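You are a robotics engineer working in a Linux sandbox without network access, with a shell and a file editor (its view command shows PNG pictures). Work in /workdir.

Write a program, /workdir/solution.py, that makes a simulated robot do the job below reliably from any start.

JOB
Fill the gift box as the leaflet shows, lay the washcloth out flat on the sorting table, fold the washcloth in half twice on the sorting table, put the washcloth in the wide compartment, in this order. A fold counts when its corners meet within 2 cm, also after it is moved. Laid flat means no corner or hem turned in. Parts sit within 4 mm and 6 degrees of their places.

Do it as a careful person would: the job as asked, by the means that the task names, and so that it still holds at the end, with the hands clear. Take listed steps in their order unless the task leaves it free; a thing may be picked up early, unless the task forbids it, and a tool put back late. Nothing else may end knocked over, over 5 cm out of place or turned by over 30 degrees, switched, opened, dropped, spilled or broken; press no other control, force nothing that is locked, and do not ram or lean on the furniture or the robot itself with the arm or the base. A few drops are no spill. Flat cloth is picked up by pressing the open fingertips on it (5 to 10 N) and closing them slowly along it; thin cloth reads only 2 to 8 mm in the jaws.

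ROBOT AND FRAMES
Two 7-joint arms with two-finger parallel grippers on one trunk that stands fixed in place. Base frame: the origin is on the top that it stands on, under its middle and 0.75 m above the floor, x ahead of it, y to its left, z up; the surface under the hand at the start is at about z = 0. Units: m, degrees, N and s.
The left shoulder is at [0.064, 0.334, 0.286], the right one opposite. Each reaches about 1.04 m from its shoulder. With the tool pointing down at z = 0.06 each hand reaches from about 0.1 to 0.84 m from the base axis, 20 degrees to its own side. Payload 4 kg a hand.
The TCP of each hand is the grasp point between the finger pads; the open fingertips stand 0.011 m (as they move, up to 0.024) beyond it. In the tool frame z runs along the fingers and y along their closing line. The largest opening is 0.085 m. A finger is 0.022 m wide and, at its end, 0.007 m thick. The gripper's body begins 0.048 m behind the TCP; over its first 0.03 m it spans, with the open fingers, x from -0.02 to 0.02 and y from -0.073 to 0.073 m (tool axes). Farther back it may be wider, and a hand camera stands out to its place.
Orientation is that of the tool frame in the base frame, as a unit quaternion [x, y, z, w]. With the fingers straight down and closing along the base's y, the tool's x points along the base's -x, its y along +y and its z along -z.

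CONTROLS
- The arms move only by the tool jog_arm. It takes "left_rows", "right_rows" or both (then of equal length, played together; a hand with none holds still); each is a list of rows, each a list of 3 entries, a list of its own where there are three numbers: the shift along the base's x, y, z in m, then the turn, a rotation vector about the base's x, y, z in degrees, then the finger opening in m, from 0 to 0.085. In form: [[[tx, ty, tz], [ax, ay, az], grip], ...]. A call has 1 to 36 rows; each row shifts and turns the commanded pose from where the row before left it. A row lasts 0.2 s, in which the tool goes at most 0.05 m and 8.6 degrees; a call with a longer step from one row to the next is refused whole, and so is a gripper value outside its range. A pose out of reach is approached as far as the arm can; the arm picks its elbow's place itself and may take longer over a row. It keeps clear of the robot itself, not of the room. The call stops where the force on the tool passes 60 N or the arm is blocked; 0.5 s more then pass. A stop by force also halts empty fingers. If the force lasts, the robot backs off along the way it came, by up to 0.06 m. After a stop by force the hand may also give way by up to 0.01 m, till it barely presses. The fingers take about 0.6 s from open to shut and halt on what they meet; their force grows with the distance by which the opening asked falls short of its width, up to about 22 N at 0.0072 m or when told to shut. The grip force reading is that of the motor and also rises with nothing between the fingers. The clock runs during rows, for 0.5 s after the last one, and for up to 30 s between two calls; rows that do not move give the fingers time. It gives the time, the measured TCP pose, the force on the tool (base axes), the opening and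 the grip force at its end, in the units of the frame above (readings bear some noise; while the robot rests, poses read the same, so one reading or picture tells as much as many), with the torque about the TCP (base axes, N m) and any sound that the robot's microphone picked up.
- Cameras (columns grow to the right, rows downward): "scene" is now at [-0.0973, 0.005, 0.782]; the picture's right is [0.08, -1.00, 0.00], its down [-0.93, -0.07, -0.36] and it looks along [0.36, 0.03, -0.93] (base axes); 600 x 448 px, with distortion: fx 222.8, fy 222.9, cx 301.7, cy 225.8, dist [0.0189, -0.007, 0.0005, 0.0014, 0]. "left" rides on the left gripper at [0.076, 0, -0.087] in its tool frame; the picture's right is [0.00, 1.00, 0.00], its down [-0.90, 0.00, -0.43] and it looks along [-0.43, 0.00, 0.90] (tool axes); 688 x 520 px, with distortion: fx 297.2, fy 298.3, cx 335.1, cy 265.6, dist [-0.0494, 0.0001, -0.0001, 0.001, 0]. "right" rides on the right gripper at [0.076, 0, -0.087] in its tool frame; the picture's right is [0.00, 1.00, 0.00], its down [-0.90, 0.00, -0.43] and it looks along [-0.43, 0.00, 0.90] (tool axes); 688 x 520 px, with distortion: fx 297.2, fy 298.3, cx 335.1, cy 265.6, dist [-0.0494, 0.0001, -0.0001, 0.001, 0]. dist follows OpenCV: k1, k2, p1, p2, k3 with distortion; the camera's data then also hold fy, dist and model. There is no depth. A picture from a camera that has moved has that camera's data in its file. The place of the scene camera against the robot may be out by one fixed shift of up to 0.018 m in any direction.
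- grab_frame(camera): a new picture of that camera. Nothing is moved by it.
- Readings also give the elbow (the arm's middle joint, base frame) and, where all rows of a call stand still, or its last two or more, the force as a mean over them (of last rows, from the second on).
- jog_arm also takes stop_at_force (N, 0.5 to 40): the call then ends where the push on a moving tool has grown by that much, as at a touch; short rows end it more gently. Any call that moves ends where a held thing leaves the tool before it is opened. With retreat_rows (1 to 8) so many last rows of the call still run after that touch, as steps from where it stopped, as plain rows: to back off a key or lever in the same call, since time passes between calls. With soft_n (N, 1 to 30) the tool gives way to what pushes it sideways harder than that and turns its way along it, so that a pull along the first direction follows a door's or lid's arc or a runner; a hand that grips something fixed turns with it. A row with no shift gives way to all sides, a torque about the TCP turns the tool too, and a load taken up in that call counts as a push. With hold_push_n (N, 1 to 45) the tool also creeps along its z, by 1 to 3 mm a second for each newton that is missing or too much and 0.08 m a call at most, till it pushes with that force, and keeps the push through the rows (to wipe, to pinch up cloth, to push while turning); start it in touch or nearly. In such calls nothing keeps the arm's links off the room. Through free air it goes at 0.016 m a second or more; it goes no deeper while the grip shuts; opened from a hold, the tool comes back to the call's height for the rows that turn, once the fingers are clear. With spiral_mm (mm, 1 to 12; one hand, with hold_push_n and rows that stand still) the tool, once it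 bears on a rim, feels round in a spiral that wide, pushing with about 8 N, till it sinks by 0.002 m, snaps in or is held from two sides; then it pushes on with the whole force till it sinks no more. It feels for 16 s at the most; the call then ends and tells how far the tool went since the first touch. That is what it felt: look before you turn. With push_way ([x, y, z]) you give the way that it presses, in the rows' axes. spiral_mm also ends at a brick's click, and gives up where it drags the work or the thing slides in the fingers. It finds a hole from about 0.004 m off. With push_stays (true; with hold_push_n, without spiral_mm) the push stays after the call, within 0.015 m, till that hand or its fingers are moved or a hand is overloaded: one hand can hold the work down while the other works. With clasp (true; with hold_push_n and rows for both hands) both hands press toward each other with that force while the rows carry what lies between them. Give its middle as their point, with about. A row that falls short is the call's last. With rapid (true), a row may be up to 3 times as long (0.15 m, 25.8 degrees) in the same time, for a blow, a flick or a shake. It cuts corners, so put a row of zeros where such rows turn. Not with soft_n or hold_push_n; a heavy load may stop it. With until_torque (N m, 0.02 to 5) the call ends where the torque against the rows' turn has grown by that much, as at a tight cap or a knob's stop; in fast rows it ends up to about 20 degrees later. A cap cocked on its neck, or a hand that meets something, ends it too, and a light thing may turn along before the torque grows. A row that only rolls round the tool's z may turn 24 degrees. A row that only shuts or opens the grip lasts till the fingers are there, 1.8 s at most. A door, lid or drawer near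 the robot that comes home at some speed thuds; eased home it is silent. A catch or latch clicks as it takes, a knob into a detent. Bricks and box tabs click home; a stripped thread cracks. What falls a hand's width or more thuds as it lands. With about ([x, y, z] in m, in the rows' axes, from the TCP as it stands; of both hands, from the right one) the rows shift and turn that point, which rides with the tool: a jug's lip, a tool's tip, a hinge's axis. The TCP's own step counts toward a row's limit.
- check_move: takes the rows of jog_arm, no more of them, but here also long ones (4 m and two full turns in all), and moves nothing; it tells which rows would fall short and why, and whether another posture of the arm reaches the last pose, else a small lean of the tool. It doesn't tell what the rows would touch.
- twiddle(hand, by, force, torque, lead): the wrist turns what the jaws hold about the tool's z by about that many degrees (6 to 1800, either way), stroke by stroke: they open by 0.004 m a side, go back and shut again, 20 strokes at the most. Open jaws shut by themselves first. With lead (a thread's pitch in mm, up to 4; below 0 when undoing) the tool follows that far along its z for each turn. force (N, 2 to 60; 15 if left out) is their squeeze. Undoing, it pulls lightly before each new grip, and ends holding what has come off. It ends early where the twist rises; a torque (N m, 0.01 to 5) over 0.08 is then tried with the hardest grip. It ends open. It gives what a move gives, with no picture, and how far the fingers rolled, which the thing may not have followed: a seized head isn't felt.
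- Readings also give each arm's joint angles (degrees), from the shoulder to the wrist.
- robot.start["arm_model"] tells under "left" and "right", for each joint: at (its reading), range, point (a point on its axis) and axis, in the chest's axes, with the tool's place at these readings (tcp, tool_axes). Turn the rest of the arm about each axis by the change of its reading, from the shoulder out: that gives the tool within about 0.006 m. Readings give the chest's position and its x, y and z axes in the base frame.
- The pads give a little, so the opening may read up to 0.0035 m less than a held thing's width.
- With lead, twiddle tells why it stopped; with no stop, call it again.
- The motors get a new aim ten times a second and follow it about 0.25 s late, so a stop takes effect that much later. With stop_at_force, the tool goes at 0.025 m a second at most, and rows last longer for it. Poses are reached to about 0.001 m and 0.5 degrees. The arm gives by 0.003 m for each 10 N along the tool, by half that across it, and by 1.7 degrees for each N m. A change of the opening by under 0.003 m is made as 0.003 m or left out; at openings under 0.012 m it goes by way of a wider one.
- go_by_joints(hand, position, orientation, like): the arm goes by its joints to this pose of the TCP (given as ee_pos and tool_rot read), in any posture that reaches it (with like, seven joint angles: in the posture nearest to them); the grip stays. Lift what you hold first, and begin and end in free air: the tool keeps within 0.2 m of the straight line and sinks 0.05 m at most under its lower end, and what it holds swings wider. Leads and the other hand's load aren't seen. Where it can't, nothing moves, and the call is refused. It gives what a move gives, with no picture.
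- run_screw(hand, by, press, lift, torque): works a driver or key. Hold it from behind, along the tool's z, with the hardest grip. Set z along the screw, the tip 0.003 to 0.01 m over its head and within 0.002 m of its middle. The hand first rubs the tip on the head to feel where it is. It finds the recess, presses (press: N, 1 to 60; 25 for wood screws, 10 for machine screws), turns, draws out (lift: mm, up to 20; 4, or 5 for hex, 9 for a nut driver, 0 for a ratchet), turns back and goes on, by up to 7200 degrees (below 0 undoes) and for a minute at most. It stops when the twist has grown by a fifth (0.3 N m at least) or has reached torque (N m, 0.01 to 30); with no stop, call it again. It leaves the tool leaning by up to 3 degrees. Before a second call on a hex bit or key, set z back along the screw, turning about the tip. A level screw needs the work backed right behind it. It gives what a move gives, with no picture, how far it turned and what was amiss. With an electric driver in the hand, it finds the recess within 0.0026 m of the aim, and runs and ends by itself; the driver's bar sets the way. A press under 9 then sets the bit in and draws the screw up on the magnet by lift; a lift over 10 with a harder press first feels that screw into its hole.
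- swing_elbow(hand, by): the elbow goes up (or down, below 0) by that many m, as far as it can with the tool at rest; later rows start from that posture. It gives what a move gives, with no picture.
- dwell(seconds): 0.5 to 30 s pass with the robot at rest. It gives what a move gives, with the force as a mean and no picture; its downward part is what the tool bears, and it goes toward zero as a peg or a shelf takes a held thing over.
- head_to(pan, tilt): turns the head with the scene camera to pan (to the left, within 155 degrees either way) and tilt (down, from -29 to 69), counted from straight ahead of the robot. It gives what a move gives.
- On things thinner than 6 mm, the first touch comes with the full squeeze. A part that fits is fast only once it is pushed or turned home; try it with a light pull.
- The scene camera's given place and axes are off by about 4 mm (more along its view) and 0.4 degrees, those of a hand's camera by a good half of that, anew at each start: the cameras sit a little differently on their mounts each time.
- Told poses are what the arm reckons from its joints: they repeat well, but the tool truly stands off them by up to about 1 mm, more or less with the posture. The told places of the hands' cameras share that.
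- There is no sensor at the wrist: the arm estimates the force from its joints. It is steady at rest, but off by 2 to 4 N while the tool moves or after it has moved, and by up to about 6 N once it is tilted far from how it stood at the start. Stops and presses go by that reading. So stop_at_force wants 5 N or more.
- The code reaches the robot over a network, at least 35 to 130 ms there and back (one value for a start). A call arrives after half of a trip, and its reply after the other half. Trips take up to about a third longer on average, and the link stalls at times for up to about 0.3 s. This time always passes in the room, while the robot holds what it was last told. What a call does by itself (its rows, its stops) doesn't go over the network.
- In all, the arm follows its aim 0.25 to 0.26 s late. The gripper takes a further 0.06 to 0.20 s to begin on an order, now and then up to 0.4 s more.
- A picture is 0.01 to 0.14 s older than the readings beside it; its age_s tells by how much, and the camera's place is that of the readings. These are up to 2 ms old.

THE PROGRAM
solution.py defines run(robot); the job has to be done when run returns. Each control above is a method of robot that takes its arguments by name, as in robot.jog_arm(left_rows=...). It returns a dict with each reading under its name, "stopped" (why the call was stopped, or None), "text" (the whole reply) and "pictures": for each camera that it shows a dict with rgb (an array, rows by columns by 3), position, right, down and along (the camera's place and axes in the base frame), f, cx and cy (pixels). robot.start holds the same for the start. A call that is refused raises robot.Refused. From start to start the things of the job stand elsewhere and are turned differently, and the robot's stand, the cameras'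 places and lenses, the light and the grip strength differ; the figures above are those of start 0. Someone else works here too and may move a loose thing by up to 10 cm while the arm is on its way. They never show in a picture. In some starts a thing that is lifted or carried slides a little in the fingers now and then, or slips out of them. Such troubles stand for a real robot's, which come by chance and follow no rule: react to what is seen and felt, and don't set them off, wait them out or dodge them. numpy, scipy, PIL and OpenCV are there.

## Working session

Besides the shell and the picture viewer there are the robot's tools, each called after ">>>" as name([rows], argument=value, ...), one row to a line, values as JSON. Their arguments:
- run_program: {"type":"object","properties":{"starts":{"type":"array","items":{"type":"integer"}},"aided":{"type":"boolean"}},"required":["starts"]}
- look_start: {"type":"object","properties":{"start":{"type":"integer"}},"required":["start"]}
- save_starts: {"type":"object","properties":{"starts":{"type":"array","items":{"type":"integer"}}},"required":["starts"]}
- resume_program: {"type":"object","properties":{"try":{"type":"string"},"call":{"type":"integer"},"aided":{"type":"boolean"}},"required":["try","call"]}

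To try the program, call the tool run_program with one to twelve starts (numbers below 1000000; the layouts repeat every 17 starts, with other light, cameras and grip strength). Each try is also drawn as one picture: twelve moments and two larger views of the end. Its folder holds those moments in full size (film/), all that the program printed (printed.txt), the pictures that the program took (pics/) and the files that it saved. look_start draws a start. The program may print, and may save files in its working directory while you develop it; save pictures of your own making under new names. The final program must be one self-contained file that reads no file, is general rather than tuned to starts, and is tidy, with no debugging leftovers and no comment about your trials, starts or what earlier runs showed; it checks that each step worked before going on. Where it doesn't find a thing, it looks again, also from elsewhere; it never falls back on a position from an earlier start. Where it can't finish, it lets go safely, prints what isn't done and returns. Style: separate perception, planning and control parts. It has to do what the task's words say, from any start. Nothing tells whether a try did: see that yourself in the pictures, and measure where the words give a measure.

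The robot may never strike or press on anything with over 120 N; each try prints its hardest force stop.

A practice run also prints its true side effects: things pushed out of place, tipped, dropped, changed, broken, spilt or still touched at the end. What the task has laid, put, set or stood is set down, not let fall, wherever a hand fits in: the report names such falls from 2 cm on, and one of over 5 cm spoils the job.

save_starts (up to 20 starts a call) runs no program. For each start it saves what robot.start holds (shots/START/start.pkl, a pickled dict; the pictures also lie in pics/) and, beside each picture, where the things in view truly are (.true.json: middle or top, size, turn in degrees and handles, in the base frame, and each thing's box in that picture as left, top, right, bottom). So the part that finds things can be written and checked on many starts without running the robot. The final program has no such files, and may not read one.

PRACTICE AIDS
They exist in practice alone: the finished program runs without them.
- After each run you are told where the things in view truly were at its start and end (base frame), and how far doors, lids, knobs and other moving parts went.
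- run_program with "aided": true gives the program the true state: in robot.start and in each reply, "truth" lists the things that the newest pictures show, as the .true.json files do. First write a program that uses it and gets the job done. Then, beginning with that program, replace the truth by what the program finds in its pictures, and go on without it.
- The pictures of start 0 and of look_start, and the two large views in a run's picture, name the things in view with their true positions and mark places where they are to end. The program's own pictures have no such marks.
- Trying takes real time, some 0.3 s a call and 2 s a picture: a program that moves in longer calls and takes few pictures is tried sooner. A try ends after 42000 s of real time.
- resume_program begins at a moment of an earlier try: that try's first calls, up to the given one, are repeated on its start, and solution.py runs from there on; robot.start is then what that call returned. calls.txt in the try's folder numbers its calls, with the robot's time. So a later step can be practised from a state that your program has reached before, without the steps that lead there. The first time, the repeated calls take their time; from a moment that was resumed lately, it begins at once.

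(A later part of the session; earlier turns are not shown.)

>>> run_program(starts=[103,104,105,106,107,108,109,110,111,112], aided=true)

```text
start 103: the program ran to its end; ended at 331 s after 222 calls; force stops 0; side effects: none; picture: runs/045_start103/film.png
truly, at the start (base frame, m): long strip middle [0.566, -0.481, 0.028], turned -45.0 degrees; short strip middle [0.495, -0.551, 0.028], turned -45.0 degrees; short strip middle [0.531, -0.516, 0.028], turned -45.0 degrees; pink jar middle [0.453, -0.597, 0.04], turned -7.0 degrees; yellow jar middle [0.435, -0.718, 0.04], turned 44.0 degrees; green jar middle [0.4, -0.544, 0.04], turned -32.0 degrees; purple jar middle [0.347, -0.598, 0.04], turned -107.0 degrees; orange jar middle [0.539, -0.65, 0.04], turned -29.0 degrees; blue jar middle [0.4, -0.651, 0.04], turned -82.0 degrees; washcloth middle [0.146, -0.147, 0.02], its own corners [[0.178, -0.186, 0.003], [0.157, -0.073, 0.005], [0.041, -0.063, 0.007], [0.15, -0.263, 0.003]], 34% lying open; sorting table top [0.362, -0.189, 0.0], turned -45.0 degrees; wide compartment top [0.365, -0.381, 0.01], turned -45.0 degrees; gift leaflet middle [0.466, -0.08, 0.133], turned -48.0 degrees; gift box middle [0.328, -0.419, 0.031], turned -45.0 degrees; gift board middle [0.407, -0.498, 0.01], turned -45.0 degrees
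truly, at the end (base frame, m): long strip middle [0.265, -0.482, 0.03], turned -45.0 degrees; short strip middle [0.245, -0.462, 0.03], turned -136.0 degrees; short strip middle [0.486, -0.512, 0.026], turned -76.0 degrees; pink jar middle [0.242, -0.423, 0.043], turned -7.0 degrees; yellow jar middle [0.283, -0.465, 0.043], turned 44.0 degrees; green jar middle [0.322, -0.504, 0.043], turned -33.0 degrees; purple jar middle [0.205, -0.462, 0.043], turned -108.0 degrees; orange jar middle [0.248, -0.504, 0.043], turned -34.0 degrees; blue jar middle [0.287, -0.545, 0.043], turned -82.0 degrees; washcloth middle [0.146, -0.147, 0.02], its own corners [[0.178, -0.186, 0.003], [0.157, -0.073, 0.005], [0.041, -0.063, 0.007], [0.15, -0.263, 0.003]], 34% lying open; sorting table top [0.362, -0.189, 0.0], turned -45.0 degrees; wide compartment top [0.365, -0.382, 0.01], turned -45.0 degrees; gift box middle [0.327, -0.42, 0.031], turned -45.0 degrees; gift board middle [0.406, -0.499, 0.01], turned -45.0 degrees; gift leaflet middle [0.466, -0.08, 0.133], turned -48.0 degrees; teal t-shirt middle [0.607, -0.788, 0.037], its own corners (two of the hem, then the upper outer ends) [[0.662, -0.845, 0.002], [0.603, -0.801, 0.001], [0.638, -0.688, 0.001], [0.586, -0.885, 0.001]], the middle of its top edge [0.557, -0.72, 0.005], 19% lying open

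start 104: the program ran to its end; ended at 289 s after 198 calls; force stops 0; side effects: none; picture: runs/045_start104/film.png
truly, at the start (base frame, m): long strip middle [0.531, -0.516, 0.028], turned -45.0 degrees; short strip middle [0.46, -0.587, 0.028], turned -45.0 degrees; short strip middle [0.495, -0.551, 0.028], turned -45.0 degrees; pink jar middle [0.418, -0.633, 0.04], turned -7.0 degrees; yellow jar middle [0.42, -0.769, 0.04], turned -88.0 degrees; green jar middle [0.365, -0.58, 0.04], turned -32.0 degrees; purple jar middle [0.311, -0.633, 0.04], turned -107.0 degrees; orange jar middle [0.475, -0.717, 0.04], turned 19.0 degrees; blue jar middle [0.364, -0.686, 0.04], turned -82.0 degrees; washcloth middle [0.06, -0.143, 0.022], its own corners [[0.095, -0.177, 0.003], [0.057, -0.065, 0.007], [0.008, -0.168, 0.035], [0.061, -0.25, 0.003]], 28% lying open; sorting table top [0.327, -0.224, 0.0], turned -45.0 degrees; wide compartment top [0.33, -0.417, 0.01], turned -45.0 degrees; gift leaflet middle [0.392, -0.066, 0.133], turned -60.0 degrees; gift box middle [0.292, -0.455, 0.031], turned -45.0 degrees; gift board middle [0.371, -0.534, 0.01], turned -45.0 degrees
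truly, at the end (base frame, m): long strip middle [0.23, -0.515, 0.03], turned -45.0 degrees; short strip middle [0.209, -0.495, 0.03], turned -135.0 degrees; short strip middle [0.25, -0.536, 0.03], turned -135.0 degrees; pink jar middle [0.208, -0.456, 0.043], turned -8.0 degrees; yellow jar middle [0.25, -0.498, 0.043], turned -87.0 degrees; green jar middle [0.29, -0.54, 0.043], turned -47.0 degrees; purple jar middle [0.17, -0.494, 0.043], turned -107.0 degrees; orange jar middle [0.21, -0.534, 0.043], turned 18.0 degrees; blue jar middle [0.252, -0.576, 0.043], turned -83.0 degrees; washcloth middle [0.06, -0.143, 0.022], its own corners [[0.095, -0.177, 0.003], [0.057, -0.065, 0.007], [0.008, -0.168, 0.035], [0.061, -0.25, 0.003]], 28% lying open; sorting table top [0.327, -0.224, 0.0], turned -45.0 degrees; wide compartment top [0.33, -0.416, 0.01], turned -45.0 degrees; gift box middle [0.292, -0.454, 0.031], turned -45.0 degrees; gift board middle [0.371, -0.534, 0.01], turned -45.0 degrees; gift leaflet middle [0.392, -0.066, 0.133], turned -60.0 degrees; teal t-shirt middle [0.571, -0.824, 0.037], its own corners (two of the hem, then the upper outer ends) [[0.627, -0.88, 0.002], [0.567, -0.836, 0.001], [0.603, -0.723, 0.001], [0.551, -0.92, 0.001]], the middle of its top edge [0.521, -0.755, 0.005], 19% lying open

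start 105: the program ran to its end; ended at 307 s after 200 calls; force stops 0; side effects: none; picture: runs/045_start105/film.png
truly, at the start (base frame, m): long strip middle [0.495, -0.481, 0.028], turned -45.0 degrees; short strip middle [0.424, -0.551, 0.028], turned -45.0 degrees; short strip middle [0.46, -0.516, 0.028], turned -45.0 degrees; pink jar middle [0.383, -0.597, 0.04], turned -7.0 degrees; yellow jar middle [0.367, -0.757, 0.038], turned -60.0 degrees; green jar middle [0.33, -0.544, 0.04], turned -32.0 degrees; purple jar middle [0.276, -0.598, 0.04], turned -107.0 degrees; orange jar middle [0.436, -0.65, 0.04], turned 18.0 degrees; blue jar middle [0.329, -0.651, 0.04], turned -82.0 degrees; washcloth middle [-0.035, -0.178, 0.021], its own corners [[0.001, -0.212, 0.003], [-0.044, -0.108, 0.005], [-0.097, -0.195, 0.03], [-0.029, -0.287, 0.003]], 28% lying open; sorting table top [0.292, -0.189, 0.0], turned -45.0 degrees; wide compartment top [0.295, -0.381, 0.01], turned -45.0 degrees; gift leaflet middle [0.433, -0.083, 0.133], turned -54.0 degrees; teal t-shirt middle [0.536, -0.788, 0.037], its own corners (two of the hem, then the upper outer ends) [[0.592, -0.845, 0.002], [0.532, -0.801, 0.001], [0.567, -0.688, 0.001], [0.515, -0.885, 0.001]], the middle of its top edge [0.486, -0.72, 0.005], 19% lying open; gift board middle [0.336, -0.498, 0.01], turned -45.0 degrees
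truly, at the end (base frame, m): long strip middle [0.195, -0.48, 0.03], turned -45.0 degrees; short strip middle [0.174, -0.459, 0.03], turned 45.0 degrees; short strip middle [0.216, -0.501, 0.03], turned 45.0 degrees; pink jar middle [0.173, -0.42, 0.043], turned -8.0 degrees; yellow jar middle [0.213, -0.463, 0.043], turned -61.0 degrees; green jar middle [0.254, -0.504, 0.043], turned -46.0 degrees; purple jar middle [0.136, -0.459, 0.043], turned -109.0 degrees; orange jar middle [0.176, -0.499, 0.043], turned 18.0 degrees; blue jar middle [0.218, -0.541, 0.043], turned -82.0 degrees; washcloth middle [-0.035, -0.178, 0.021], its own corners [[0.001, -0.212, 0.003], [-0.044, -0.108, 0.005], [-0.097, -0.195, 0.03], [-0.029, -0.287, 0.003]], 28% lying open; sorting table top [0.292, -0.189, 0.0], turned -45.0 degrees; wide compartment top [0.295, -0.381, 0.01], turned -45.0 degrees; gift box middle [0.257, -0.418, 0.031], turned -45.0 degrees; gift board middle [0.336, -0.498, 0.01], turned -45.0 degrees; gift leaflet middle [0.433, -0.083, 0.133], turned -54.0 degrees; teal t-shirt middle [0.536, -0.788, 0.037], its own corners (two of the hem, then the upper outer ends) [[0.592, -0.845, 0.002], [0.532, -0.801, 0.001], [0.567, -0.688, 0.001], [0.515, -0.885, 0.001]], the middle of its top edge [0.486, -0.72, 0.005], 19% lying open
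truly, parts that move: right drawer of the table slides from 0 (shut) to 310 (open) mm: 0 at the start, 0 to 0 on the way, 0 at the end

start 106: the program ran to its end; ended at 367 s after 227 calls; force stops 0; side effects: none; picture: runs/045_start106/film.png
truly, at the start (base frame, m): long strip middle [0.495, -0.481, 0.028], turned -45.0 degrees; short strip middle [0.424, -0.551, 0.028], turned -45.0 degrees; short strip middle [0.46, -0.516, 0.028], turned -45.0 degrees; pink jar middle [0.383, -0.597, 0.04], turned -7.0 degrees; yellow jar middle [0.382, -0.704, 0.04], turned -57.0 degrees; green jar middle [0.33, -0.544, 0.04], turned -32.0 degrees; purple jar middle [0.255, -0.609, 0.04], turned -39.0 degrees; orange jar middle [0.436, -0.65, 0.04], turned 18.0 degrees; blue jar middle [0.329, -0.651, 0.04], turned -82.0 degrees; washcloth middle [0.009, -0.158, 0.021], its own corners [[0.045, -0.189, 0.003], [-0.006, -0.085, 0.007], [-0.056, -0.184, 0.033], [0.035, -0.26, 0.003]], 28% lying open; sorting table top [0.292, -0.189, 0.0], turned -45.0 degrees; wide compartment top [0.295, -0.381, 0.01], turned -45.0 degrees; gift leaflet middle [0.394, -0.052, 0.133], turned -59.0 degrees; teal t-shirt middle [0.536, -0.788, 0.037], its own corners (two of the hem, then the upper outer ends) [[0.592, -0.845, 0.002], [0.532, -0.801, 0.001], [0.567, -0.688, 0.001], [0.515, -0.885, 0.001]], the middle of its top edge [0.486, -0.72, 0.005], 19% lying open; gift board middle [0.336, -0.498, 0.01], turned -45.0 degrees; gift box middle [0.257, -0.419, 0.031], turned -45.0 degrees
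truly, at the end (base frame, m): long strip middle [0.196, -0.48, 0.03], turned -45.0 degrees; short strip middle [0.176, -0.46, 0.03], turned 45.0 degrees; short strip middle [0.217, -0.5, 0.03], turned 45.0 degrees; pink jar middle [0.176, -0.42, 0.043], turned -7.0 degrees; yellow jar middle [0.215, -0.461, 0.043], turned 19.0 degrees; green jar middle [0.256, -0.502, 0.043], turned -47.0 degrees; purple jar middle [0.136, -0.459, 0.043], turned -35.0 degrees; orange jar middle [0.178, -0.5, 0.043], turned 18.0 degrees; blue jar middle [0.219, -0.541, 0.043], turned -79.0 degrees; washcloth middle [0.009, -0.158, 0.021], its own corners [[0.045, -0.189, 0.003], [-0.006, -0.085, 0.007], [-0.056, -0.184, 0.033], [0.035, -0.26, 0.003]], 28% lying open; sorting table top [0.292, -0.189, 0.0], turned -45.0 degrees; wide compartment top [0.296, -0.38, 0.01], turned -45.0 degrees; gift box middle [0.258, -0.418, 0.031], turned -45.0 degrees; gift board middle [0.336, -0.498, 0.01], turned -45.0 degrees; gift leaflet middle [0.394, -0.052, 0.133], turned -59.0 degrees; teal t-shirt middle [0.536, -0.788, 0.037], its own corners (two of the hem, then the upper outer ends) [[0.592, -0.845, 0.002], [0.532, -0.801, 0.001], [0.567, -0.688, 0.001], [0.515, -0.885, 0.001]], the middle of its top edge [0.486, -0.72, 0.005], 19% lying open

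start 107: the program ran to its end; ended at 317 s after 198 calls; force stops 0; side effects: none; picture: runs/045_start107/film.png
truly, at the start (base frame, m): long strip middle [0.566, -0.481, 0.028], turned -45.0 degrees; short strip middle [0.495, -0.552, 0.028], turned -45.0 degrees; short strip middle [0.53, -0.516, 0.028], turned -45.0 degrees; pink jar middle [0.453, -0.598, 0.04], turned -7.0 degrees; yellow jar middle [0.438, -0.725, 0.04], turned 116.0 degrees; green jar middle [0.4, -0.544, 0.04], turned -32.0 degrees; purple jar middle [0.346, -0.598, 0.04], turned -107.0 degrees; orange jar middle [0.506, -0.651, 0.04], turned 18.0 degrees; blue jar middle [0.4, -0.651, 0.04], turned -82.0 degrees; washcloth middle [0.15, -0.116, 0.02], its own corners [[0.182, -0.159, 0.003], [0.171, -0.043, 0.003], [0.082, -0.111, 0.027], [0.125, -0.224, 0.003]], 32% lying open; sorting table top [0.362, -0.189, 0.0], turned -45.0 degrees; wide compartment top [0.365, -0.381, 0.01], turned -45.0 degrees; gift leaflet middle [0.398, -0.02, 0.133], turned -28.0 degrees; gift board middle [0.407, -0.499, 0.01], turned -45.0 degrees
truly, at the end (base frame, m): long strip middle [0.264, -0.481, 0.03], turned -45.0 degrees; short strip middle [0.244, -0.461, 0.03], turned -135.0 degrees; short strip middle [0.285, -0.502, 0.03], turned -135.0 degrees; pink jar middle [0.242, -0.422, 0.043], turned -8.0 degrees; yellow jar middle [0.284, -0.463, 0.043], turned 116.0 degrees; green jar middle [0.324, -0.505, 0.043], turned -33.0 degrees; purple jar middle [0.205, -0.46, 0.043], turned -108.0 degrees; orange jar middle [0.245, -0.5, 0.043], turned 12.0 degrees; blue jar middle [0.287, -0.543, 0.043], turned -84.0 degrees; washcloth middle [0.15, -0.116, 0.02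], its own corners [[0.182, -0.159, 0.003], [0.171, -0.043, 0.003], [0.082, -0.111, 0.027], [0.125, -0.224, 0.003]], 32% lying open; sorting table top [0.362, -0.189, 0.0], turned -45.0 degrees; wide compartment top [0.365, -0.383, 0.01], turned -45.0 degrees; gift box middle [0.327, -0.42, 0.031], turned -45.0 degrees; gift board middle [0.406, -0.499, 0.01], turned -45.0 degrees; gift leaflet middle [0.398, -0.02, 0.133], turned -28.0 degrees; teal t-shirt middle [0.606, -0.788, 0.037], its own corners (two of the hem, then the upper outer ends) [[0.662, -0.845, 0.002], [0.602, -0.801, 0.001], [0.638, -0.688, 0.001], [0.586, -0.885, 0.001]], the middle of its top edge [0.556, -0.72, 0.005], 19% lying open

start 108: the program ran to its end; ended at 1 s after 1 calls; force stops 0; side effects: none; picture: runs/045_start108/film.png
truly, at the start (base frame, m): long strip middle [0.566, -0.481, 0.028], turned -45.0 degrees; short strip middle [0.495, -0.551, 0.028], turned -45.0 degrees; short strip middle [0.531, -0.516, 0.028], turned -45.0 degrees; pink jar middle [0.453, -0.597, 0.04], turned -7.0 degrees; yellow jar middle [0.468, -0.716, 0.04], turned 130.0 degrees; green jar middle [0.4, -0.544, 0.04], turned -32.0 degrees; purple jar middle [0.347, -0.598, 0.04], turned -107.0 degrees; orange jar middle [0.507, -0.65, 0.04], turned 18.0 degrees; blue jar middle [0.4, -0.651, 0.04], turned -82.0 degrees; washcloth middle [0.132, -0.18, 0.022], its own corners [[0.159, -0.218, 0.003], [0.134, -0.101, 0.007], [0.063, -0.196, 0.032], [0.135, -0.285, 0.003]], 27% lying open; sorting table top [0.362, -0.189, 0.0], turned -45.0 degrees; wide compartment top [0.365, -0.381, 0.01], turned -45.0 degrees; gift leaflet middle [0.423, -0.079, 0.133], turned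 -38.0 degrees; gift board middle [0.407, -0.498, 0.01], turned -45.0 degrees; teal t-shirt middle [0.607, -0.788, 0.037], its own corners (two of the hem, then the upper outer ends) [[0.662, -0.845, 0.002], [0.603, -0.801, 0.001], [0.638, -0.688, 0.001], [0.586, -0.885, 0.001]], the middle of its top edge [0.557, -0.72, 0.005], 19% lying open; gift box middle [0.328, -0.419, 0.031], turned -45.0 degrees
truly, at the end (base frame, m): long strip middle [0.566, -0.481, 0.028], turned -45.0 degrees; short strip middle [0.495, -0.551, 0.028], turned -45.0 degrees; short strip middle [0.531, -0.516, 0.028], turned -45.0 degrees; pink jar middle [0.453, -0.597, 0.04], turned -7.0 degrees; yellow jar middle [0.468, -0.716, 0.04], turned 130.0 degrees; green jar middle [0.4, -0.544, 0.04], turned -32.0 degrees; purple jar middle [0.347, -0.598, 0.04], turned -107.0 degrees; orange jar middle [0.507, -0.65, 0.04], turned 18.0 degrees; blue jar middle [0.4, -0.651, 0.04], turned -82.0 degrees; washcloth middle [0.132, -0.18, 0.022], its own corners [[0.159, -0.218, 0.003], [0.134, -0.101, 0.007], [0.063, -0.196, 0.032], [0.135, -0.285, 0.003]], 27% lying open; sorting table top [0.362, -0.189, 0.0], turned -45.0 degrees; wide compartment top [0.365, -0.381, 0.01], turned -45.0 degrees; gift leaflet middle [0.423, -0.079, 0.133], turned -38.0 degrees; gift board middle [0.407, -0.498, 0.01], turned -45.0 degrees; teal t-shirt middle [0.607, -0.788, 0.037], its own corners (two of the hem, then the upper outer ends) [[0.662, -0.845, 0.002], [0.603, -0.801, 0.001], [0.638, -0.688, 0.001], [0.586, -0.885, 0.001]], the middle of its top edge [0.557, -0.72, 0.005], 19% lying open; gift box middle [0.328, -0.419, 0.031], turned -45.0 degrees

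start 109: the program ran to its end; ended at 299 s after 204 calls; force stops 0; side effects: none; picture: runs/045_start109/film.png
truly, at the start (base frame, m): long strip middle [0.566, -0.481, 0.028], turned -45.0 degrees; short strip middle [0.495, -0.551, 0.028], turned -45.0 degrees; short strip middle [0.531, -0.516, 0.028], turned -45.0 degrees; pink jar middle [0.453, -0.597, 0.04], turned -7.0 degrees; yellow jar middle [0.448, -0.744, 0.04], turned 92.0 degrees; green jar middle [0.4, -0.544, 0.04], turned -32.0 degrees; purple jar middle [0.347, -0.598, 0.04], turned -107.0 degrees; orange jar middle [0.52, -0.681, 0.04], turned 13.0 degrees; blue jar middle [0.4, -0.651, 0.04], turned -82.0 degrees; washcloth middle [0.102, -0.163, 0.021], its own corners [[0.138, -0.197, 0.003], [0.088, -0.089, 0.007], [0.032, -0.189, 0.031], [0.129, -0.264, 0.003]], 28% lying open; sorting table top [0.362, -0.189, 0.0], turned -45.0 degrees; wide compartment top [0.365, -0.381, 0.01], turned -45.0 degrees; gift leaflet middle [0.497, -0.071, 0.133], turned -33.0 degrees; gift board middle [0.407, -0.498, 0.01], turned -45.0 degrees; gift box middle [0.328, -0.419, 0.031], turned -45.0 degrees; teal t-shirt middle [0.607, -0.788, 0.037], its own corners (two of the hem, then the upper outer ends) [[0.662, -0.845, 0.002], [0.603, -0.801, 0.001], [0.638, -0.688, 0.001], [0.586, -0.885, 0.001]], the middle of its top edge [0.557, -0.72, 0.005], 19% lying open
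truly, at the end (base frame, m): long strip middle [0.264, -0.483, 0.03], turned -45.0 degrees; short strip middle [0.243, -0.463, 0.03], turned -133.0 degrees; short strip middle [0.284, -0.504, 0.03], turned -135.0 degrees; pink jar middle [0.24, -0.423, 0.043], turned -8.0 degrees; yellow jar middle [0.281, -0.463, 0.043], turned 91.0 degrees; green jar middle [0.322, -0.507, 0.043], turned -33.0 degrees; purple jar middle [0.204, -0.461, 0.043], turned -108.0 degrees; orange jar middle [0.244, -0.501, 0.043], turned 12.0 degrees; blue jar middle [0.287, -0.545, 0.043], turned -85.0 degrees; washcloth middle [0.102, -0.163, 0.021], its own corners [[0.138, -0.197, 0.003], [0.088, -0.089, 0.007], [0.032, -0.189, 0.031], [0.129, -0.264, 0.003]], 28% lying open; sorting table top [0.362, -0.189, 0.0], turned -45.0 degrees; wide compartment top [0.364, -0.383, 0.01], turned -45.0 degrees; gift box middle [0.326, -0.421, 0.031], turned -45.0 degrees; gift board middle [0.406, -0.499, 0.01], turned -45.0 degrees; gift leaflet middle [0.497, -0.071, 0.133], turned -33.0 degrees; teal t-shirt middle [0.607, -0.788, 0.037], its own corners (two of the hem, then the upper outer ends) [[0.662, -0.845, 0.002], [0.603, -0.801, 0.001], [0.638, -0.688, 0.001], [0.586, -0.885, 0.001]], the middle of its top edge [0.557, -0.72, 0.005], 19% lying open
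truly, parts that move: right drawer of the table slides from 0 (shut) to 310 (open) mm: 0 at the start, 0 to 0 on the way, 0 at the end

start 110: the program ran to its end; ended at 340 s after 215 calls; force stops 0; side effects: none; picture: runs/045_start110/film.png
truly, at the start (base frame, m): long strip middle [0.566, -0.481, 0.028], turned -45.0 degrees; short strip middle [0.495, -0.552, 0.028], turned -45.0 degrees; short strip middle [0.53, -0.516, 0.028], turned -45.0 degrees; pink jar middle [0.453, -0.598, 0.04], turned -7.0 degrees; yellow jar middle [0.453, -0.704, 0.04], turned -57.0 degrees; green jar middle [0.4, -0.544, 0.04], turned -32.0 degrees; purple jar middle [0.346, -0.598, 0.04], turned -107.0 degrees; orange jar middle [0.506, -0.651, 0.04], turned 18.0 degrees; blue jar middle [0.4, -0.651, 0.04], turned -82.0 degrees; washcloth middle [0.035, -0.143, 0.021], its own corners [[0.072, -0.173, 0.003], [0.021, -0.069, 0.006], [-0.032, -0.168, 0.031], [0.06, -0.244, 0.003]], 29% lying open; sorting table top [0.362, -0.189, 0.0], turned -45.0 degrees; wide compartment top [0.365, -0.381, 0.01], turned -45.0 degrees; gift leaflet middle [0.406, -0.056, 0.133], turned -34.0 degrees; gift board middle [0.407, -0.499, 0.01], turned -45.0 degrees; gift box middle [0.327, -0.419, 0.031], turned -45.0 degrees; teal t-shirt middle [0.606, -0.788, 0.037], its own corners (two of the hem, then the upper outer ends) [[0.662, -0.845, 0.002], [0.602, -0.801, 0.001], [0.638, -0.688, 0.001], [0.586, -0.885, 0.001]], the middle of its top edge [0.556, -0.72, 0.005], 19% lying open
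truly, at the end (base frame, m): long strip middle [0.266, -0.48, 0.03], turned -45.0 degrees; short strip middle [0.246, -0.46, 0.03], turned -135.0 degrees; short strip middle [0.287, -0.501, 0.03], turned -135.0 degrees; pink jar middle [0.244, -0.421, 0.043], turned -8.0 degrees; yellow jar middle [0.285, -0.462, 0.043], turned -57.0 degrees; green jar middle [0.325, -0.503, 0.043], turned -32.0 degrees; purple jar middle [0.207, -0.459, 0.043], turned -108.0 degrees; orange jar middle [0.247, -0.499, 0.043], turned 17.0 degrees; blue jar middle [0.289, -0.542, 0.043], turned -79.0 degrees; washcloth middle [0.035, -0.143, 0.021], its own corners [[0.072, -0.173, 0.003], [0.021, -0.069, 0.006], [-0.032, -0.168, 0.031], [0.06, -0.244, 0.003]], 29% lying open; sorting table top [0.362, -0.189, 0.0], turned -45.0 degrees; wide compartment top [0.366, -0.381, 0.01], turned -45.0 degrees; gift box middle [0.328, -0.419, 0.031], turned -45.0 degrees; gift board middle [0.407, -0.498, 0.01], turned -45.0 degrees; gift leaflet middle [0.406, -0.056, 0.133], turned -34.0 degrees; teal t-shirt middle [0.606, -0.788, 0.037], its own corners (two of the hem, then the upper outer ends) [[0.662, -0.845, 0.002], [0.602, -0.801, 0.001], [0.638, -0.688, 0.001], [0.586, -0.885, 0.001]], the middle of its top edge [0.556, -0.72, 0.005], 19% lying open

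start 111: the program ran to its end; ended at 292 s after 198 calls; force stops 0; side effects: none; picture: runs/045_start111/film.png
truly, at the start (base frame, m): long strip middle [0.566, -0.481, 0.028], turned -45.0 degrees; short strip middle [0.495, -0.552, 0.028], turned -45.0 degrees; short strip middle [0.53, -0.516, 0.028], turned -45.0 degrees; pink jar middle [0.453, -0.598, 0.04], turned -7.0 degrees; yellow jar middle [0.483, -0.735, 0.038], turned 150.0 degrees; green jar middle [0.4, -0.544, 0.04], turned -32.0 degrees; purple jar middle [0.346, -0.598, 0.04], turned -107.0 degrees; orange jar middle [0.506, -0.651, 0.04], turned 18.0 degrees; blue jar middle [0.4, -0.651, 0.04], turned -82.0 degrees; washcloth middle [0.15, -0.12, 0.019], its own corners [[0.178, -0.162, 0.003], [0.169, -0.047, 0.003], [0.058, -0.013, 0.023], [0.115, -0.224, 0.003]], 36% lying open; sorting table top [0.362, -0.189, 0.0], turned -45.0 degrees; wide compartment top [0.365, -0.381, 0.01], turned -45.0 degrees; gift board middle [0.407, -0.499, 0.01], turned -45.0 degrees; gift box middle [0.327, -0.419, 0.031], turned -45.0 degrees; gift leaflet middle [0.383, -0.046, 0.133], turned -49.0 degrees; teal t-shirt middle [0.606, -0.788, 0.037], its own corners (two of the hem, then the upper outer ends) [[0.662, -0.845, 0.002], [0.602, -0.801, 0.001], [0.638, -0.688, 0.001], [0.586, -0.885, 0.001]], the middle of its top edge [0.556, -0.72, 0.005], 19% lying open
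truly, at the end (base frame, m): long strip middle [0.268, -0.48, 0.03], turned -45.0 degrees; short strip middle [0.248, -0.46, 0.03], turned -134.0 degrees; short strip middle [0.289, -0.5, 0.03], turned -134.0 degrees; pink jar middle [0.246, -0.419, 0.043], turned -8.0 degrees; yellow jar middle [0.289, -0.461, 0.043], turned 147.0 degrees; green jar middle [0.328, -0.501, 0.043], turned -33.0 degrees; purple jar middle [0.208, -0.458, 0.043], turned -107.0 degrees; orange jar middle [0.25, -0.498, 0.043], turned 17.0 degrees; blue jar middle [0.291, -0.539, 0.043], turned -82.0 degrees; washcloth middle [0.15, -0.12, 0.019], its own corners [[0.178, -0.162, 0.003], [0.169, -0.047, 0.003], [0.058, -0.013, 0.023], [0.115, -0.224, 0.003]], 36% lying open; sorting table top [0.362, -0.189, 0.0], turned -45.0 degrees; wide compartment top [0.367, -0.38, 0.01], turned -45.0 degrees; gift box middle [0.329, -0.418, 0.031], turned -45.0 degrees; gift board middle [0.407, -0.498, 0.01], turned -45.0 degrees; gift leaflet middle [0.383, -0.046, 0.133], turned -49.0 degrees; teal t-shirt middle [0.606, -0.788, 0.037], its own corners (two of the hem, then the upper outer ends) [[0.662, -0.845, 0.002], [0.602, -0.801, 0.001], [0.638, -0.688, 0.001], [0.586, -0.885, 0.001]], the middle of its top edge [0.556, -0.72, 0.005], 19% lying open

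start 112: the program ran to its end; ended at 338 s after 211 calls; force stops 0; side effects: none; picture: runs/045_start112/film.png
truly, at the start (base frame, m): long strip middle [0.566, -0.481, 0.028], turned -45.0 degrees; short strip middle [0.495, -0.551, 0.028], turned -45.0 degrees; short strip middle [0.531, -0.516, 0.028], turned -45.0 degrees; pink jar middle [0.453, -0.597, 0.04], turned -7.0 degrees; yellow jar middle [0.43, -0.751, 0.037], turned -131.0 degrees; green jar middle [0.401, -0.532, 0.04], turned 62.0 degrees; purple jar middle [0.347, -0.598, 0.04], turned -107.0 degrees; orange jar middle [0.525, -0.646, 0.04], turned -172.0 degrees; blue jar middle [0.4, -0.651, 0.04], turned -82.0 degrees; washcloth middle [0.131, -0.104, 0.022], its own corners [[0.163, -0.136, 0.003], [0.133, -0.027, 0.007], [0.06, -0.112, 0.032], [0.133, -0.212, 0.003]], 28% lying open; sorting table top [0.362, -0.189, 0.0], turned -45.0 degrees; wide compartment top [0.365, -0.381, 0.01], turned -45.0 degrees; gift leaflet middle [0.436, -0.08, 0.133], turned -58.0 degrees; gift board middle [0.407, -0.498, 0.01], turned -45.0 degrees; gift box middle [0.328, -0.419, 0.031], turned -45.0 degrees; teal t-shirt middle [0.607, -0.788, 0.037], its own corners (two of the hem, then the upper outer ends) [[0.662, -0.845, 0.002], [0.603, -0.801, 0.001], [0.638, -0.688, 0.001], [0.586, -0.885, 0.001]], the middle of its top edge [0.557, -0.72, 0.005], 19% lying open
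truly, at the end (base frame, m): long strip middle [0.266, -0.481, 0.03], turned -45.0 degrees; short strip middle [0.246, -0.46, 0.03], turned -135.0 degrees; short strip middle [0.286, -0.501, 0.03], turned -135.0 degrees; pink jar middle [0.245, -0.421, 0.043], turned -8.0 degrees; yellow jar middle [0.284, -0.463, 0.043], turned -132.0 degrees; green jar middle [0.326, -0.504, 0.043], turned 62.0 degrees; purple jar middle [0.207, -0.459, 0.043], turned -107.0 degrees; orange jar middle [0.247, -0.5, 0.043], turned -172.0 degrees; blue jar middle [0.287, -0.539, 0.043], turned -81.0 degrees; washcloth middle [0.131, -0.104, 0.022], its own corners [[0.163, -0.136, 0.003], [0.133, -0.027, 0.007], [0.06, -0.112, 0.032], [0.133, -0.212, 0.003]], 28% lying open; sorting table top [0.362, -0.189, 0.0], turned -45.0 degrees; wide compartment top [0.366, -0.381, 0.01], turned -45.0 degrees; gift box middle [0.328, -0.419, 0.031], turned -45.0 degrees; gift board middle [0.407, -0.499, 0.01], turned -45.0 degrees; gift leaflet middle [0.436, -0.08, 0.133], turned -58.0 degrees; teal t-shirt middle [0.607, -0.788, 0.037], its own corners (two of the hem, then the upper outer ends) [[0.662, -0.845, 0.002], [0.603, -0.801, 0.001], [0.638, -0.688, 0.001], [0.586, -0.885, 0.001]], the middle of its top edge [0.557, -0.72, 0.005], 19% lying open
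truly, parts that move: right drawer of the table slides from 0 (shut) to 310 (open) mm: 0 at the start, 0 to 0 on the way, 0 at the end
```

```bash
cd /workdir; wc -l src/*.py; ls runs | tail -15; for d in runs/045_*; do echo "== $d"; grep -E "RETRY|SKIP|FAILED|Traceback|Error" $d/log.txt | head; done
```

```text
    44 src/a_head.py
   139 src/b_geometry.py
   148 src/c_control.py
   113 src/d_view.py
   151 src/e_shapes.py
   151 src/f_parts.py
   146 src/h_cloth_seen.py
   167 src/j_room.py
   137 src/k_box_plan.py
   240 src/k_cloth_plan.py
    79 src/n_worker.py
   198 src/o_box_job.py
   337 src/p_cloth_job.py
    69 src/y_debug.py
    19 src/z_main.py
  2138 total
043_start0
043_start3
044_start100
044_start101
044_start102
045_start103
045_start104
045_start105
045_start106
045_start107
045_start108
045_start109
045_start110
045_start111
045_start112
== runs/045_start103
[25] RETRY short strip: stopped in row 7 (right hand): the held thing left the tool; the commanded pose is now the measured one
[31] RETRY short strip: the short strip is not in sight
[32] SKIP
[59] RETRY purple jar: it has been moved
== runs/045_start104
== runs/045_start105
== runs/045_start106
[38] RETRY yellow jar: it is not in the fingers
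[57] RETRY purple jar: stopped in row 4 (right hand): the held thing left the tool; the commanded pose is now the measured one
== runs/045_start107
== runs/045_start108
[0] FAILED the left arm fell short
== runs/045_start109
== runs/045_start110
[12] RETRY long strip: stopped in row 4 (right hand): the held thing left the tool; the commanded pose is now the measured one
== runs/045_start111
== runs/045_start112
[51] RETRY purple jar: it is not in the fingers
```

```bash
cd /workdir; cat src/a_head.py src/b_geometry.py src/c_control.py
```

```text
"""Fill the gift box as its leaflet shows, then flatten, fold and pack the washcloth.

Parts: geometry, control (Arms), perception (views, box, parts, leaflet, cloth), planning
(Room and the plan_* functions) and the job itself. Units are metres, degrees and newtons.
"""
import copy
import itertools
import math
from contextlib import suppress
from dataclasses import dataclass, replace
from functools import cached_property, lru_cache

import cv2
import numpy as np
from scipy import ndimage
from scipy.optimize import least_squares, linear_sum_assignment
from scipy.spatial.transform import Rotation

HANDS = ("left", "right")
OTHER = {"left": "right", "right": "left"}

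# The robot's own build.
SHOULDER = {"left": np.array([0.06, 0.33, 0.286]), "right": np.array([0.06, -0.33, 0.286])}
UPPER_ARM, FOREARM, WRIST_TO_TCP = 0.4208, 0.3143, 0.3095
POST_RADIUS = 0.046
WIDE_OPEN = 0.085
CAMERA_OFFSET, CAMERA_HEIGHT = 0.076, 0.087

# The things of the job.
BOX_HALF = np.array([0.089, 0.1425])
BOX_FLOOR, BOX_RIM, BOX_WALL = 0.010, 0.056, 0.003
DIVIDER, WIDE_MIDDLE, NARROW_MIDDLE = -0.034, 0.0535, -0.0875
BOARD_TOP = 0.006
LONG_STRIP, SHORT_STRIP, STRIP_HEIGHT, STRIP_THICKNESS = 0.170, 0.102, 0.04, 0.003
HOLDER_FLOOR, SLOT_OFFSET = 0.008, 0.029
JAR_RADIUS, JAR_HEIGHT, LID_RADIUS = 0.0225, 0.067, 0.0185
LEAFLET_HALF_WIDTH, LEAFLET_DEPTH, LEAFLET_RIDGE, LEAFLET_HEIGHT = 0.21, 0.193, 0.157, 0.265
CLOTH_SIDE = 0.264


class Failed(Exception):
    """A step did not work out; the text says which."""


# ======================================================================================
# Geometry
# ======================================================================================

UP = np.array([0.0, 0.0, 1.0])


def unit(angle):
    """Level unit vector at a bearing."""
    return np.array([math.cos(math.radians(angle)), math.sin(math.radians(angle)), 0.0])


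def bearing(vector):
    return math.degrees(math.atan2(vector[1], vector[0]))


def wrap(angle, period=360.0):
    return (angle + period / 2) % period - period / 2


def at_height(point, z):
    return np.array([point[0], point[1], z])


def span(a, b):
    """Level distance between two points."""
    return math.hypot(a[0] - b[0], a[1] - b[1])


@dataclass
class Frame:
    """A frame with u along its yaw, v to the left of that and z up.

    `lean` is a level vector: the way its z leans, as long as the angle.
    """
    origin: np.ndarray
    yaw: float
    lean: np.ndarray = (0.0, 0.0, 0.0)

    @property
    def tilt(self):
        return math.hypot(*self.lean)

    @property
    def axes(self):
        level = np.array([unit(self.yaw), unit(self.yaw + 90), UP])
        if not self.tilt:
            return level
        return Rotation.from_rotvec(np.cross(UP, self.lean), degrees=True).apply(level)

    def moved(self, shift, turn=0.0, pitch=0.0, roll=0.0):
        """Shifted along its own axes, turned, and leant toward its u and its v."""
        return Frame(self.to_base(shift), self.yaw + turn,
                     self.lean + pitch * unit(self.yaw) + roll * unit(self.yaw + 90))

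    def carried(self, old, new):
        """Where this frame gets to when what it stands on goes from `old` to `new`."""
        return Frame(new.to_base(old.to_local(self.origin)), self.yaw + new.yaw - old.yaw, self.lean)

    def at(self, u, v, z=0.0):
        return self.to_base(np.array([u, v, z]))

    def to_base(self, points):
        return self.origin + np.asarray(points) @ self.axes

    def to_local(self, points):
        return (np.asarray(points) - self.origin) @ self.axes.T


def finger_length(opening):
    """How far the fingertips stand beyond the TCP."""
    return 0.024 - 0.013 * (opening / WIDE_OPEN) ** 2


@dataclass
class Pose:
    """A hand that points down, turned by `yaw` and then leant, with its opening.

    The camera sits on the side opposite to `yaw` and the fingers close square to it.
    `lean` is a level vector: the way the fingers point, as long as their angle.
    """
    p: np.ndarray
    yaw: float
    lean: np.ndarray = (0.0, 0.0, 0.0)
    grip: float = 0.0

    @property
    def rot(self):
        tilt = Rotation.from_rotvec(np.cross(self.lean, UP), degrees=True)
        turn = Rotation.from_euler("z", self.yaw, degrees=True)
        return (tilt * turn).as_matrix() @ np.diag([-1.0, 1.0, -1.0])

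    @property
    def tip(self):
        return self.p + self.rot[:, 2] * finger_length(self.grip)

    @classmethod
    def from_tip(cls, tip, yaw, lean=(0.0, 0.0, 0.0), grip=0.0):
        pose = cls(np.asarray(tip, float), yaw, np.asarray(lean, float), grip)
        return pose.shifted(-pose.rot[:, 2] * finger_length(grip))

    @classmethod
    def from_rotation(cls, p, rot, near_yaw, grip):
        way = rot[:, 2]
        lean = unit(bearing(way)) * math.degrees(math.acos(np.clip(-way[2], -1, 1)))
        upright = Rotation.from_rotvec(np.cross(UP, lean), degrees=True).apply(rot[:, 0])
        return cls(np.array(p, float), near_yaw + wrap(bearing(-upright) - near_yaw), lean, grip)

    def shifted(self, by):
        return replace(self, p=self.p + by)

    def raised(self, by):
        return self.shifted(UP * by)

    def opened(self, grip):
        return replace(self, grip=grip)

    def blend(self, other, share):
        def mix(a, b):
            return (1 - share) * np.asarray(a) + share * np.asarray(b)
        return Pose(mix(self.p, other.p), float(mix(self.yaw, other.yaw)),
                    mix(self.lean, other.lean), other.grip)


def turn_between(a, b):
    return Rotation.from_matrix(b.rot @ a.rot.T).as_rotvec(degrees=True)


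def wrist_bearing(hand, pose):
    """Bearing of the wrist from the shoulder; the yaw has one turn of travel from there."""
    return bearing(pose.p - WRIST_TO_TCP * pose.rot[:, 2] - SHOULDER[hand])


def wound(hand, pose):
    """The same pose with its yaw counted within the travel of the last joint."""
    start = wrist_bearing(hand, pose)
    return replace(pose, yaw=start + (pose.yaw - start) % 360)


# ======================================================================================
# Control
# ======================================================================================

class Stopped(Failed):
    """A move ended before its goal."""


class Arms:
    """Moves the hands through poses and keeps the latest readings."""

    ROWS_PER_CALL = 36
    TURN_PER_ROW = 8.0
    ARRIVED = 0.02

    def __init__(self, robot):
        self.robot = robot
        self.reading = robot.start
        self.mount = {camera: np.zeros(6) for camera in (*HANDS, "scene")}
        self.cast = {camera: np.ones(3) for camera in (*HANDS, "scene")}
        self.grip = {hand: min(self.opening(hand), WIDE_OPEN) for hand in HANDS}
        self.yaw = dict.fromkeys(HANDS, 0.0)
        self.yaw = {hand: wound(hand, self.pose(hand)).yaw for hand in HANDS}
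        self.aim = {hand: self.pose(hand) for hand in HANDS}

    def pose(self, hand):
        rot = Rotation.from_quat(self.reading[hand + "_tool_rot"]).as_matrix()
        return Pose.from_rotation(self.reading[hand + "_ee_pos"], rot, self.yaw[hand],
                                  self.grip[hand])

    def commanded(self, hand):
        """Where the next rows start: the last aim, unless the hand is plainly somewhere else."""
        aim, now = self.aim[hand], self.pose(hand)
        near = math.dist(aim.p, now.p) < 0.0012 and np.linalg.norm(turn_between(aim, now)) < 0.7
        return aim.opened(now.grip) if near else now

    def opening(self, hand):
        return self.reading[hand + "_opening"]

    def force(self, hand):
        return np.array(self.reading[hand + "_ft_force"])

    def tips_apart(self):
        return np.linalg.norm(self.pose("left").tip - self.pose("right").tip)

    def look(self, camera):
        reply = self.robot.grab_frame(camera=camera)
        log_picture(self, camera, reply) #DBG
        return View(reply["pictures"][camera], self.cast[camera]).remounted(self.mount[camera])

    def wait(self, seconds):
        self.reading = self.robot.dwell(seconds=seconds)

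    def _steps(self, paths, step):
        """Cut the hands' paths, played leg by leg together, into poses one row apart."""
        steps = {hand: [self.commanded(hand)] for hand in paths}
        for leg in zip(*paths.values()):
            starts = [poses[-1] for poses in steps.values()]
            count = max(math.ceil(max(
                np.linalg.norm(b.p - a.p) / step, 1e-6,
                math.hypot(abs(b.yaw - a.yaw) + 0.1 * np.linalg.norm(np.subtract(b.lean, a.lean)),
                           np.linalg.norm(np.subtract(b.lean, a.lean))) / self.TURN_PER_ROW))
                for a, b in zip(starts, leg))
            for poses, a, b in zip(steps.values(), starts, leg):
                poses += [a.blend(b, (k + 1) / count) for k in range(count)]
        return steps

    @staticmethod
    def _rows(poses):
        return [[(b.p - a.p).tolist(), turn_between(a, b).tolist(), float(b.grip)]
                for a, b in zip(poses, poses[1:])]

    def _play(self, steps, **options):
        """One call. Returns why it ended early, or None."""
        rows = {hand + "_rows": self._rows(poses) for hand, poses in steps.items()}
        self.reading = self.robot.jog_arm(**rows, **options)
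        trouble = self.reading["stopped"]
        for hand, poses in steps.items():
            now = self.pose(hand)
            nearest = min(poses[::-1], key=lambda q: np.linalg.norm(q.p - now.p)
                          + 0.002 * abs(wrap(q.yaw - now.yaw)))
            self.yaw[hand] = nearest.yaw
            self.aim[hand] = self.pose(hand) if trouble else poses[-1]
            self.grip[hand] = nearest.grip if trouble else poses[-1].grip
            slack = 0.3 if "out of reach" in self.reading["text"] else 1.0
            if not trouble and (np.linalg.norm(poses[-1].p - now.p) > self.ARRIVED * slack
                                or np.linalg.norm(turn_between(now, poses[-1])) > 12 * slack):
                trouble = f"the {hand} arm fell short"
        log_jog(self, steps, trouble) #DBG
        return trouble

    def move(self, paths, step=0.045, **options):
        """Follow `paths` ({hand: [poses]}) at `step` metres a row; raises Stopped."""
        steps = self._steps(paths, step)
        for first in range(0, len(next(iter(steps.values()))) - 1, self.ROWS_PER_CALL):
            trouble = self._play({hand: poses[first:first + self.ROWS_PER_CALL + 1]
                                  for hand, poses in steps.items()}, **options)
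            if trouble:
                raise Stopped(trouble)

    def go(self, hand, *poses, step=0.045, **options):
        self.move({hand: list(poses)}, step, **options)

    def probe(self, goals, force=5.0):
        """Creep toward `goals` ({hand: pose}); True if a hand met resistance on the way."""
        paths = {hand: [goal] for hand, goal in goals.items()}
        return bool(self._play(self._steps(paths, 0.02), stop_at_force=force))

    def creep(self, hand, poses, force, step=0.02):
        """Like probe, for one hand along several poses; short steps make the touch gentle."""
        try:
            self.move({hand: poses}, step, stop_at_force=force)
        except Stopped:
            return True
        return False

    def trim(self, hand):
        """Make up for what the hand lags behind its aim, sideways and in yaw."""
        aim, now = self.commanded(hand), self.pose(hand)
        self.go(hand, replace(aim, p=aim.p + at_height(aim.p - now.p, 0), yaw=2 * aim.yaw - now.yaw))
        self.aim[hand] = aim
        print("   trim", np.round(ab((aim.p - now.p) * 1e3), 1), "%.2f" % (aim.yaw - now.yaw), "->", np.round(ab((aim.p - self.pose(hand).p) * 1e3), 1), "%.2f" % (aim.yaw - self.pose(hand).yaw)) #DBG

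    def press(self, hand, poses, force):
        """Play `poses`, one to a row, while the hand bears on what is under it."""
        now = self.pose(hand)
        poses = [pose.shifted(now.p - poses[0].p) for pose in poses]
        rows = [[(b.tip - a.tip).tolist(), [0.0, 0.0, 0.0], float(b.grip)]
                for a, b in zip(poses[:1] * 2 + poses, poses[:1] + poses)]
        self.reading = self.robot.jog_arm(**{hand + "_rows": rows}, hold_push_n=force)
        self.grip[hand] = poses[-1].grip

    def set_grip(self, hand, opening):
        self.go(hand, self.commanded(hand).opened(opening))

    def can_follow(self, paths):
        """Ask the robot whether the paths are in reach and clear of its own body."""
        steps = self._steps(paths, 0.045)
        count = len(next(iter(steps.values()))) - 1
        picks = np.unique(np.linspace(0, count, min(count, 24) + 1).round().astype(int))
        rows = {hand + "_rows": self._rows([poses[k] for k in picks])
                for hand, poses in steps.items()}
        text = self.robot.check_move(**rows)["text"] #DBG
        if "every row is in reach" not in text: print("   check:", text[:260]) #DBG
        return "every row is in reach" in text #DBG
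        return "every row is in reach" in self.robot.check_move(**rows)["text"]
```

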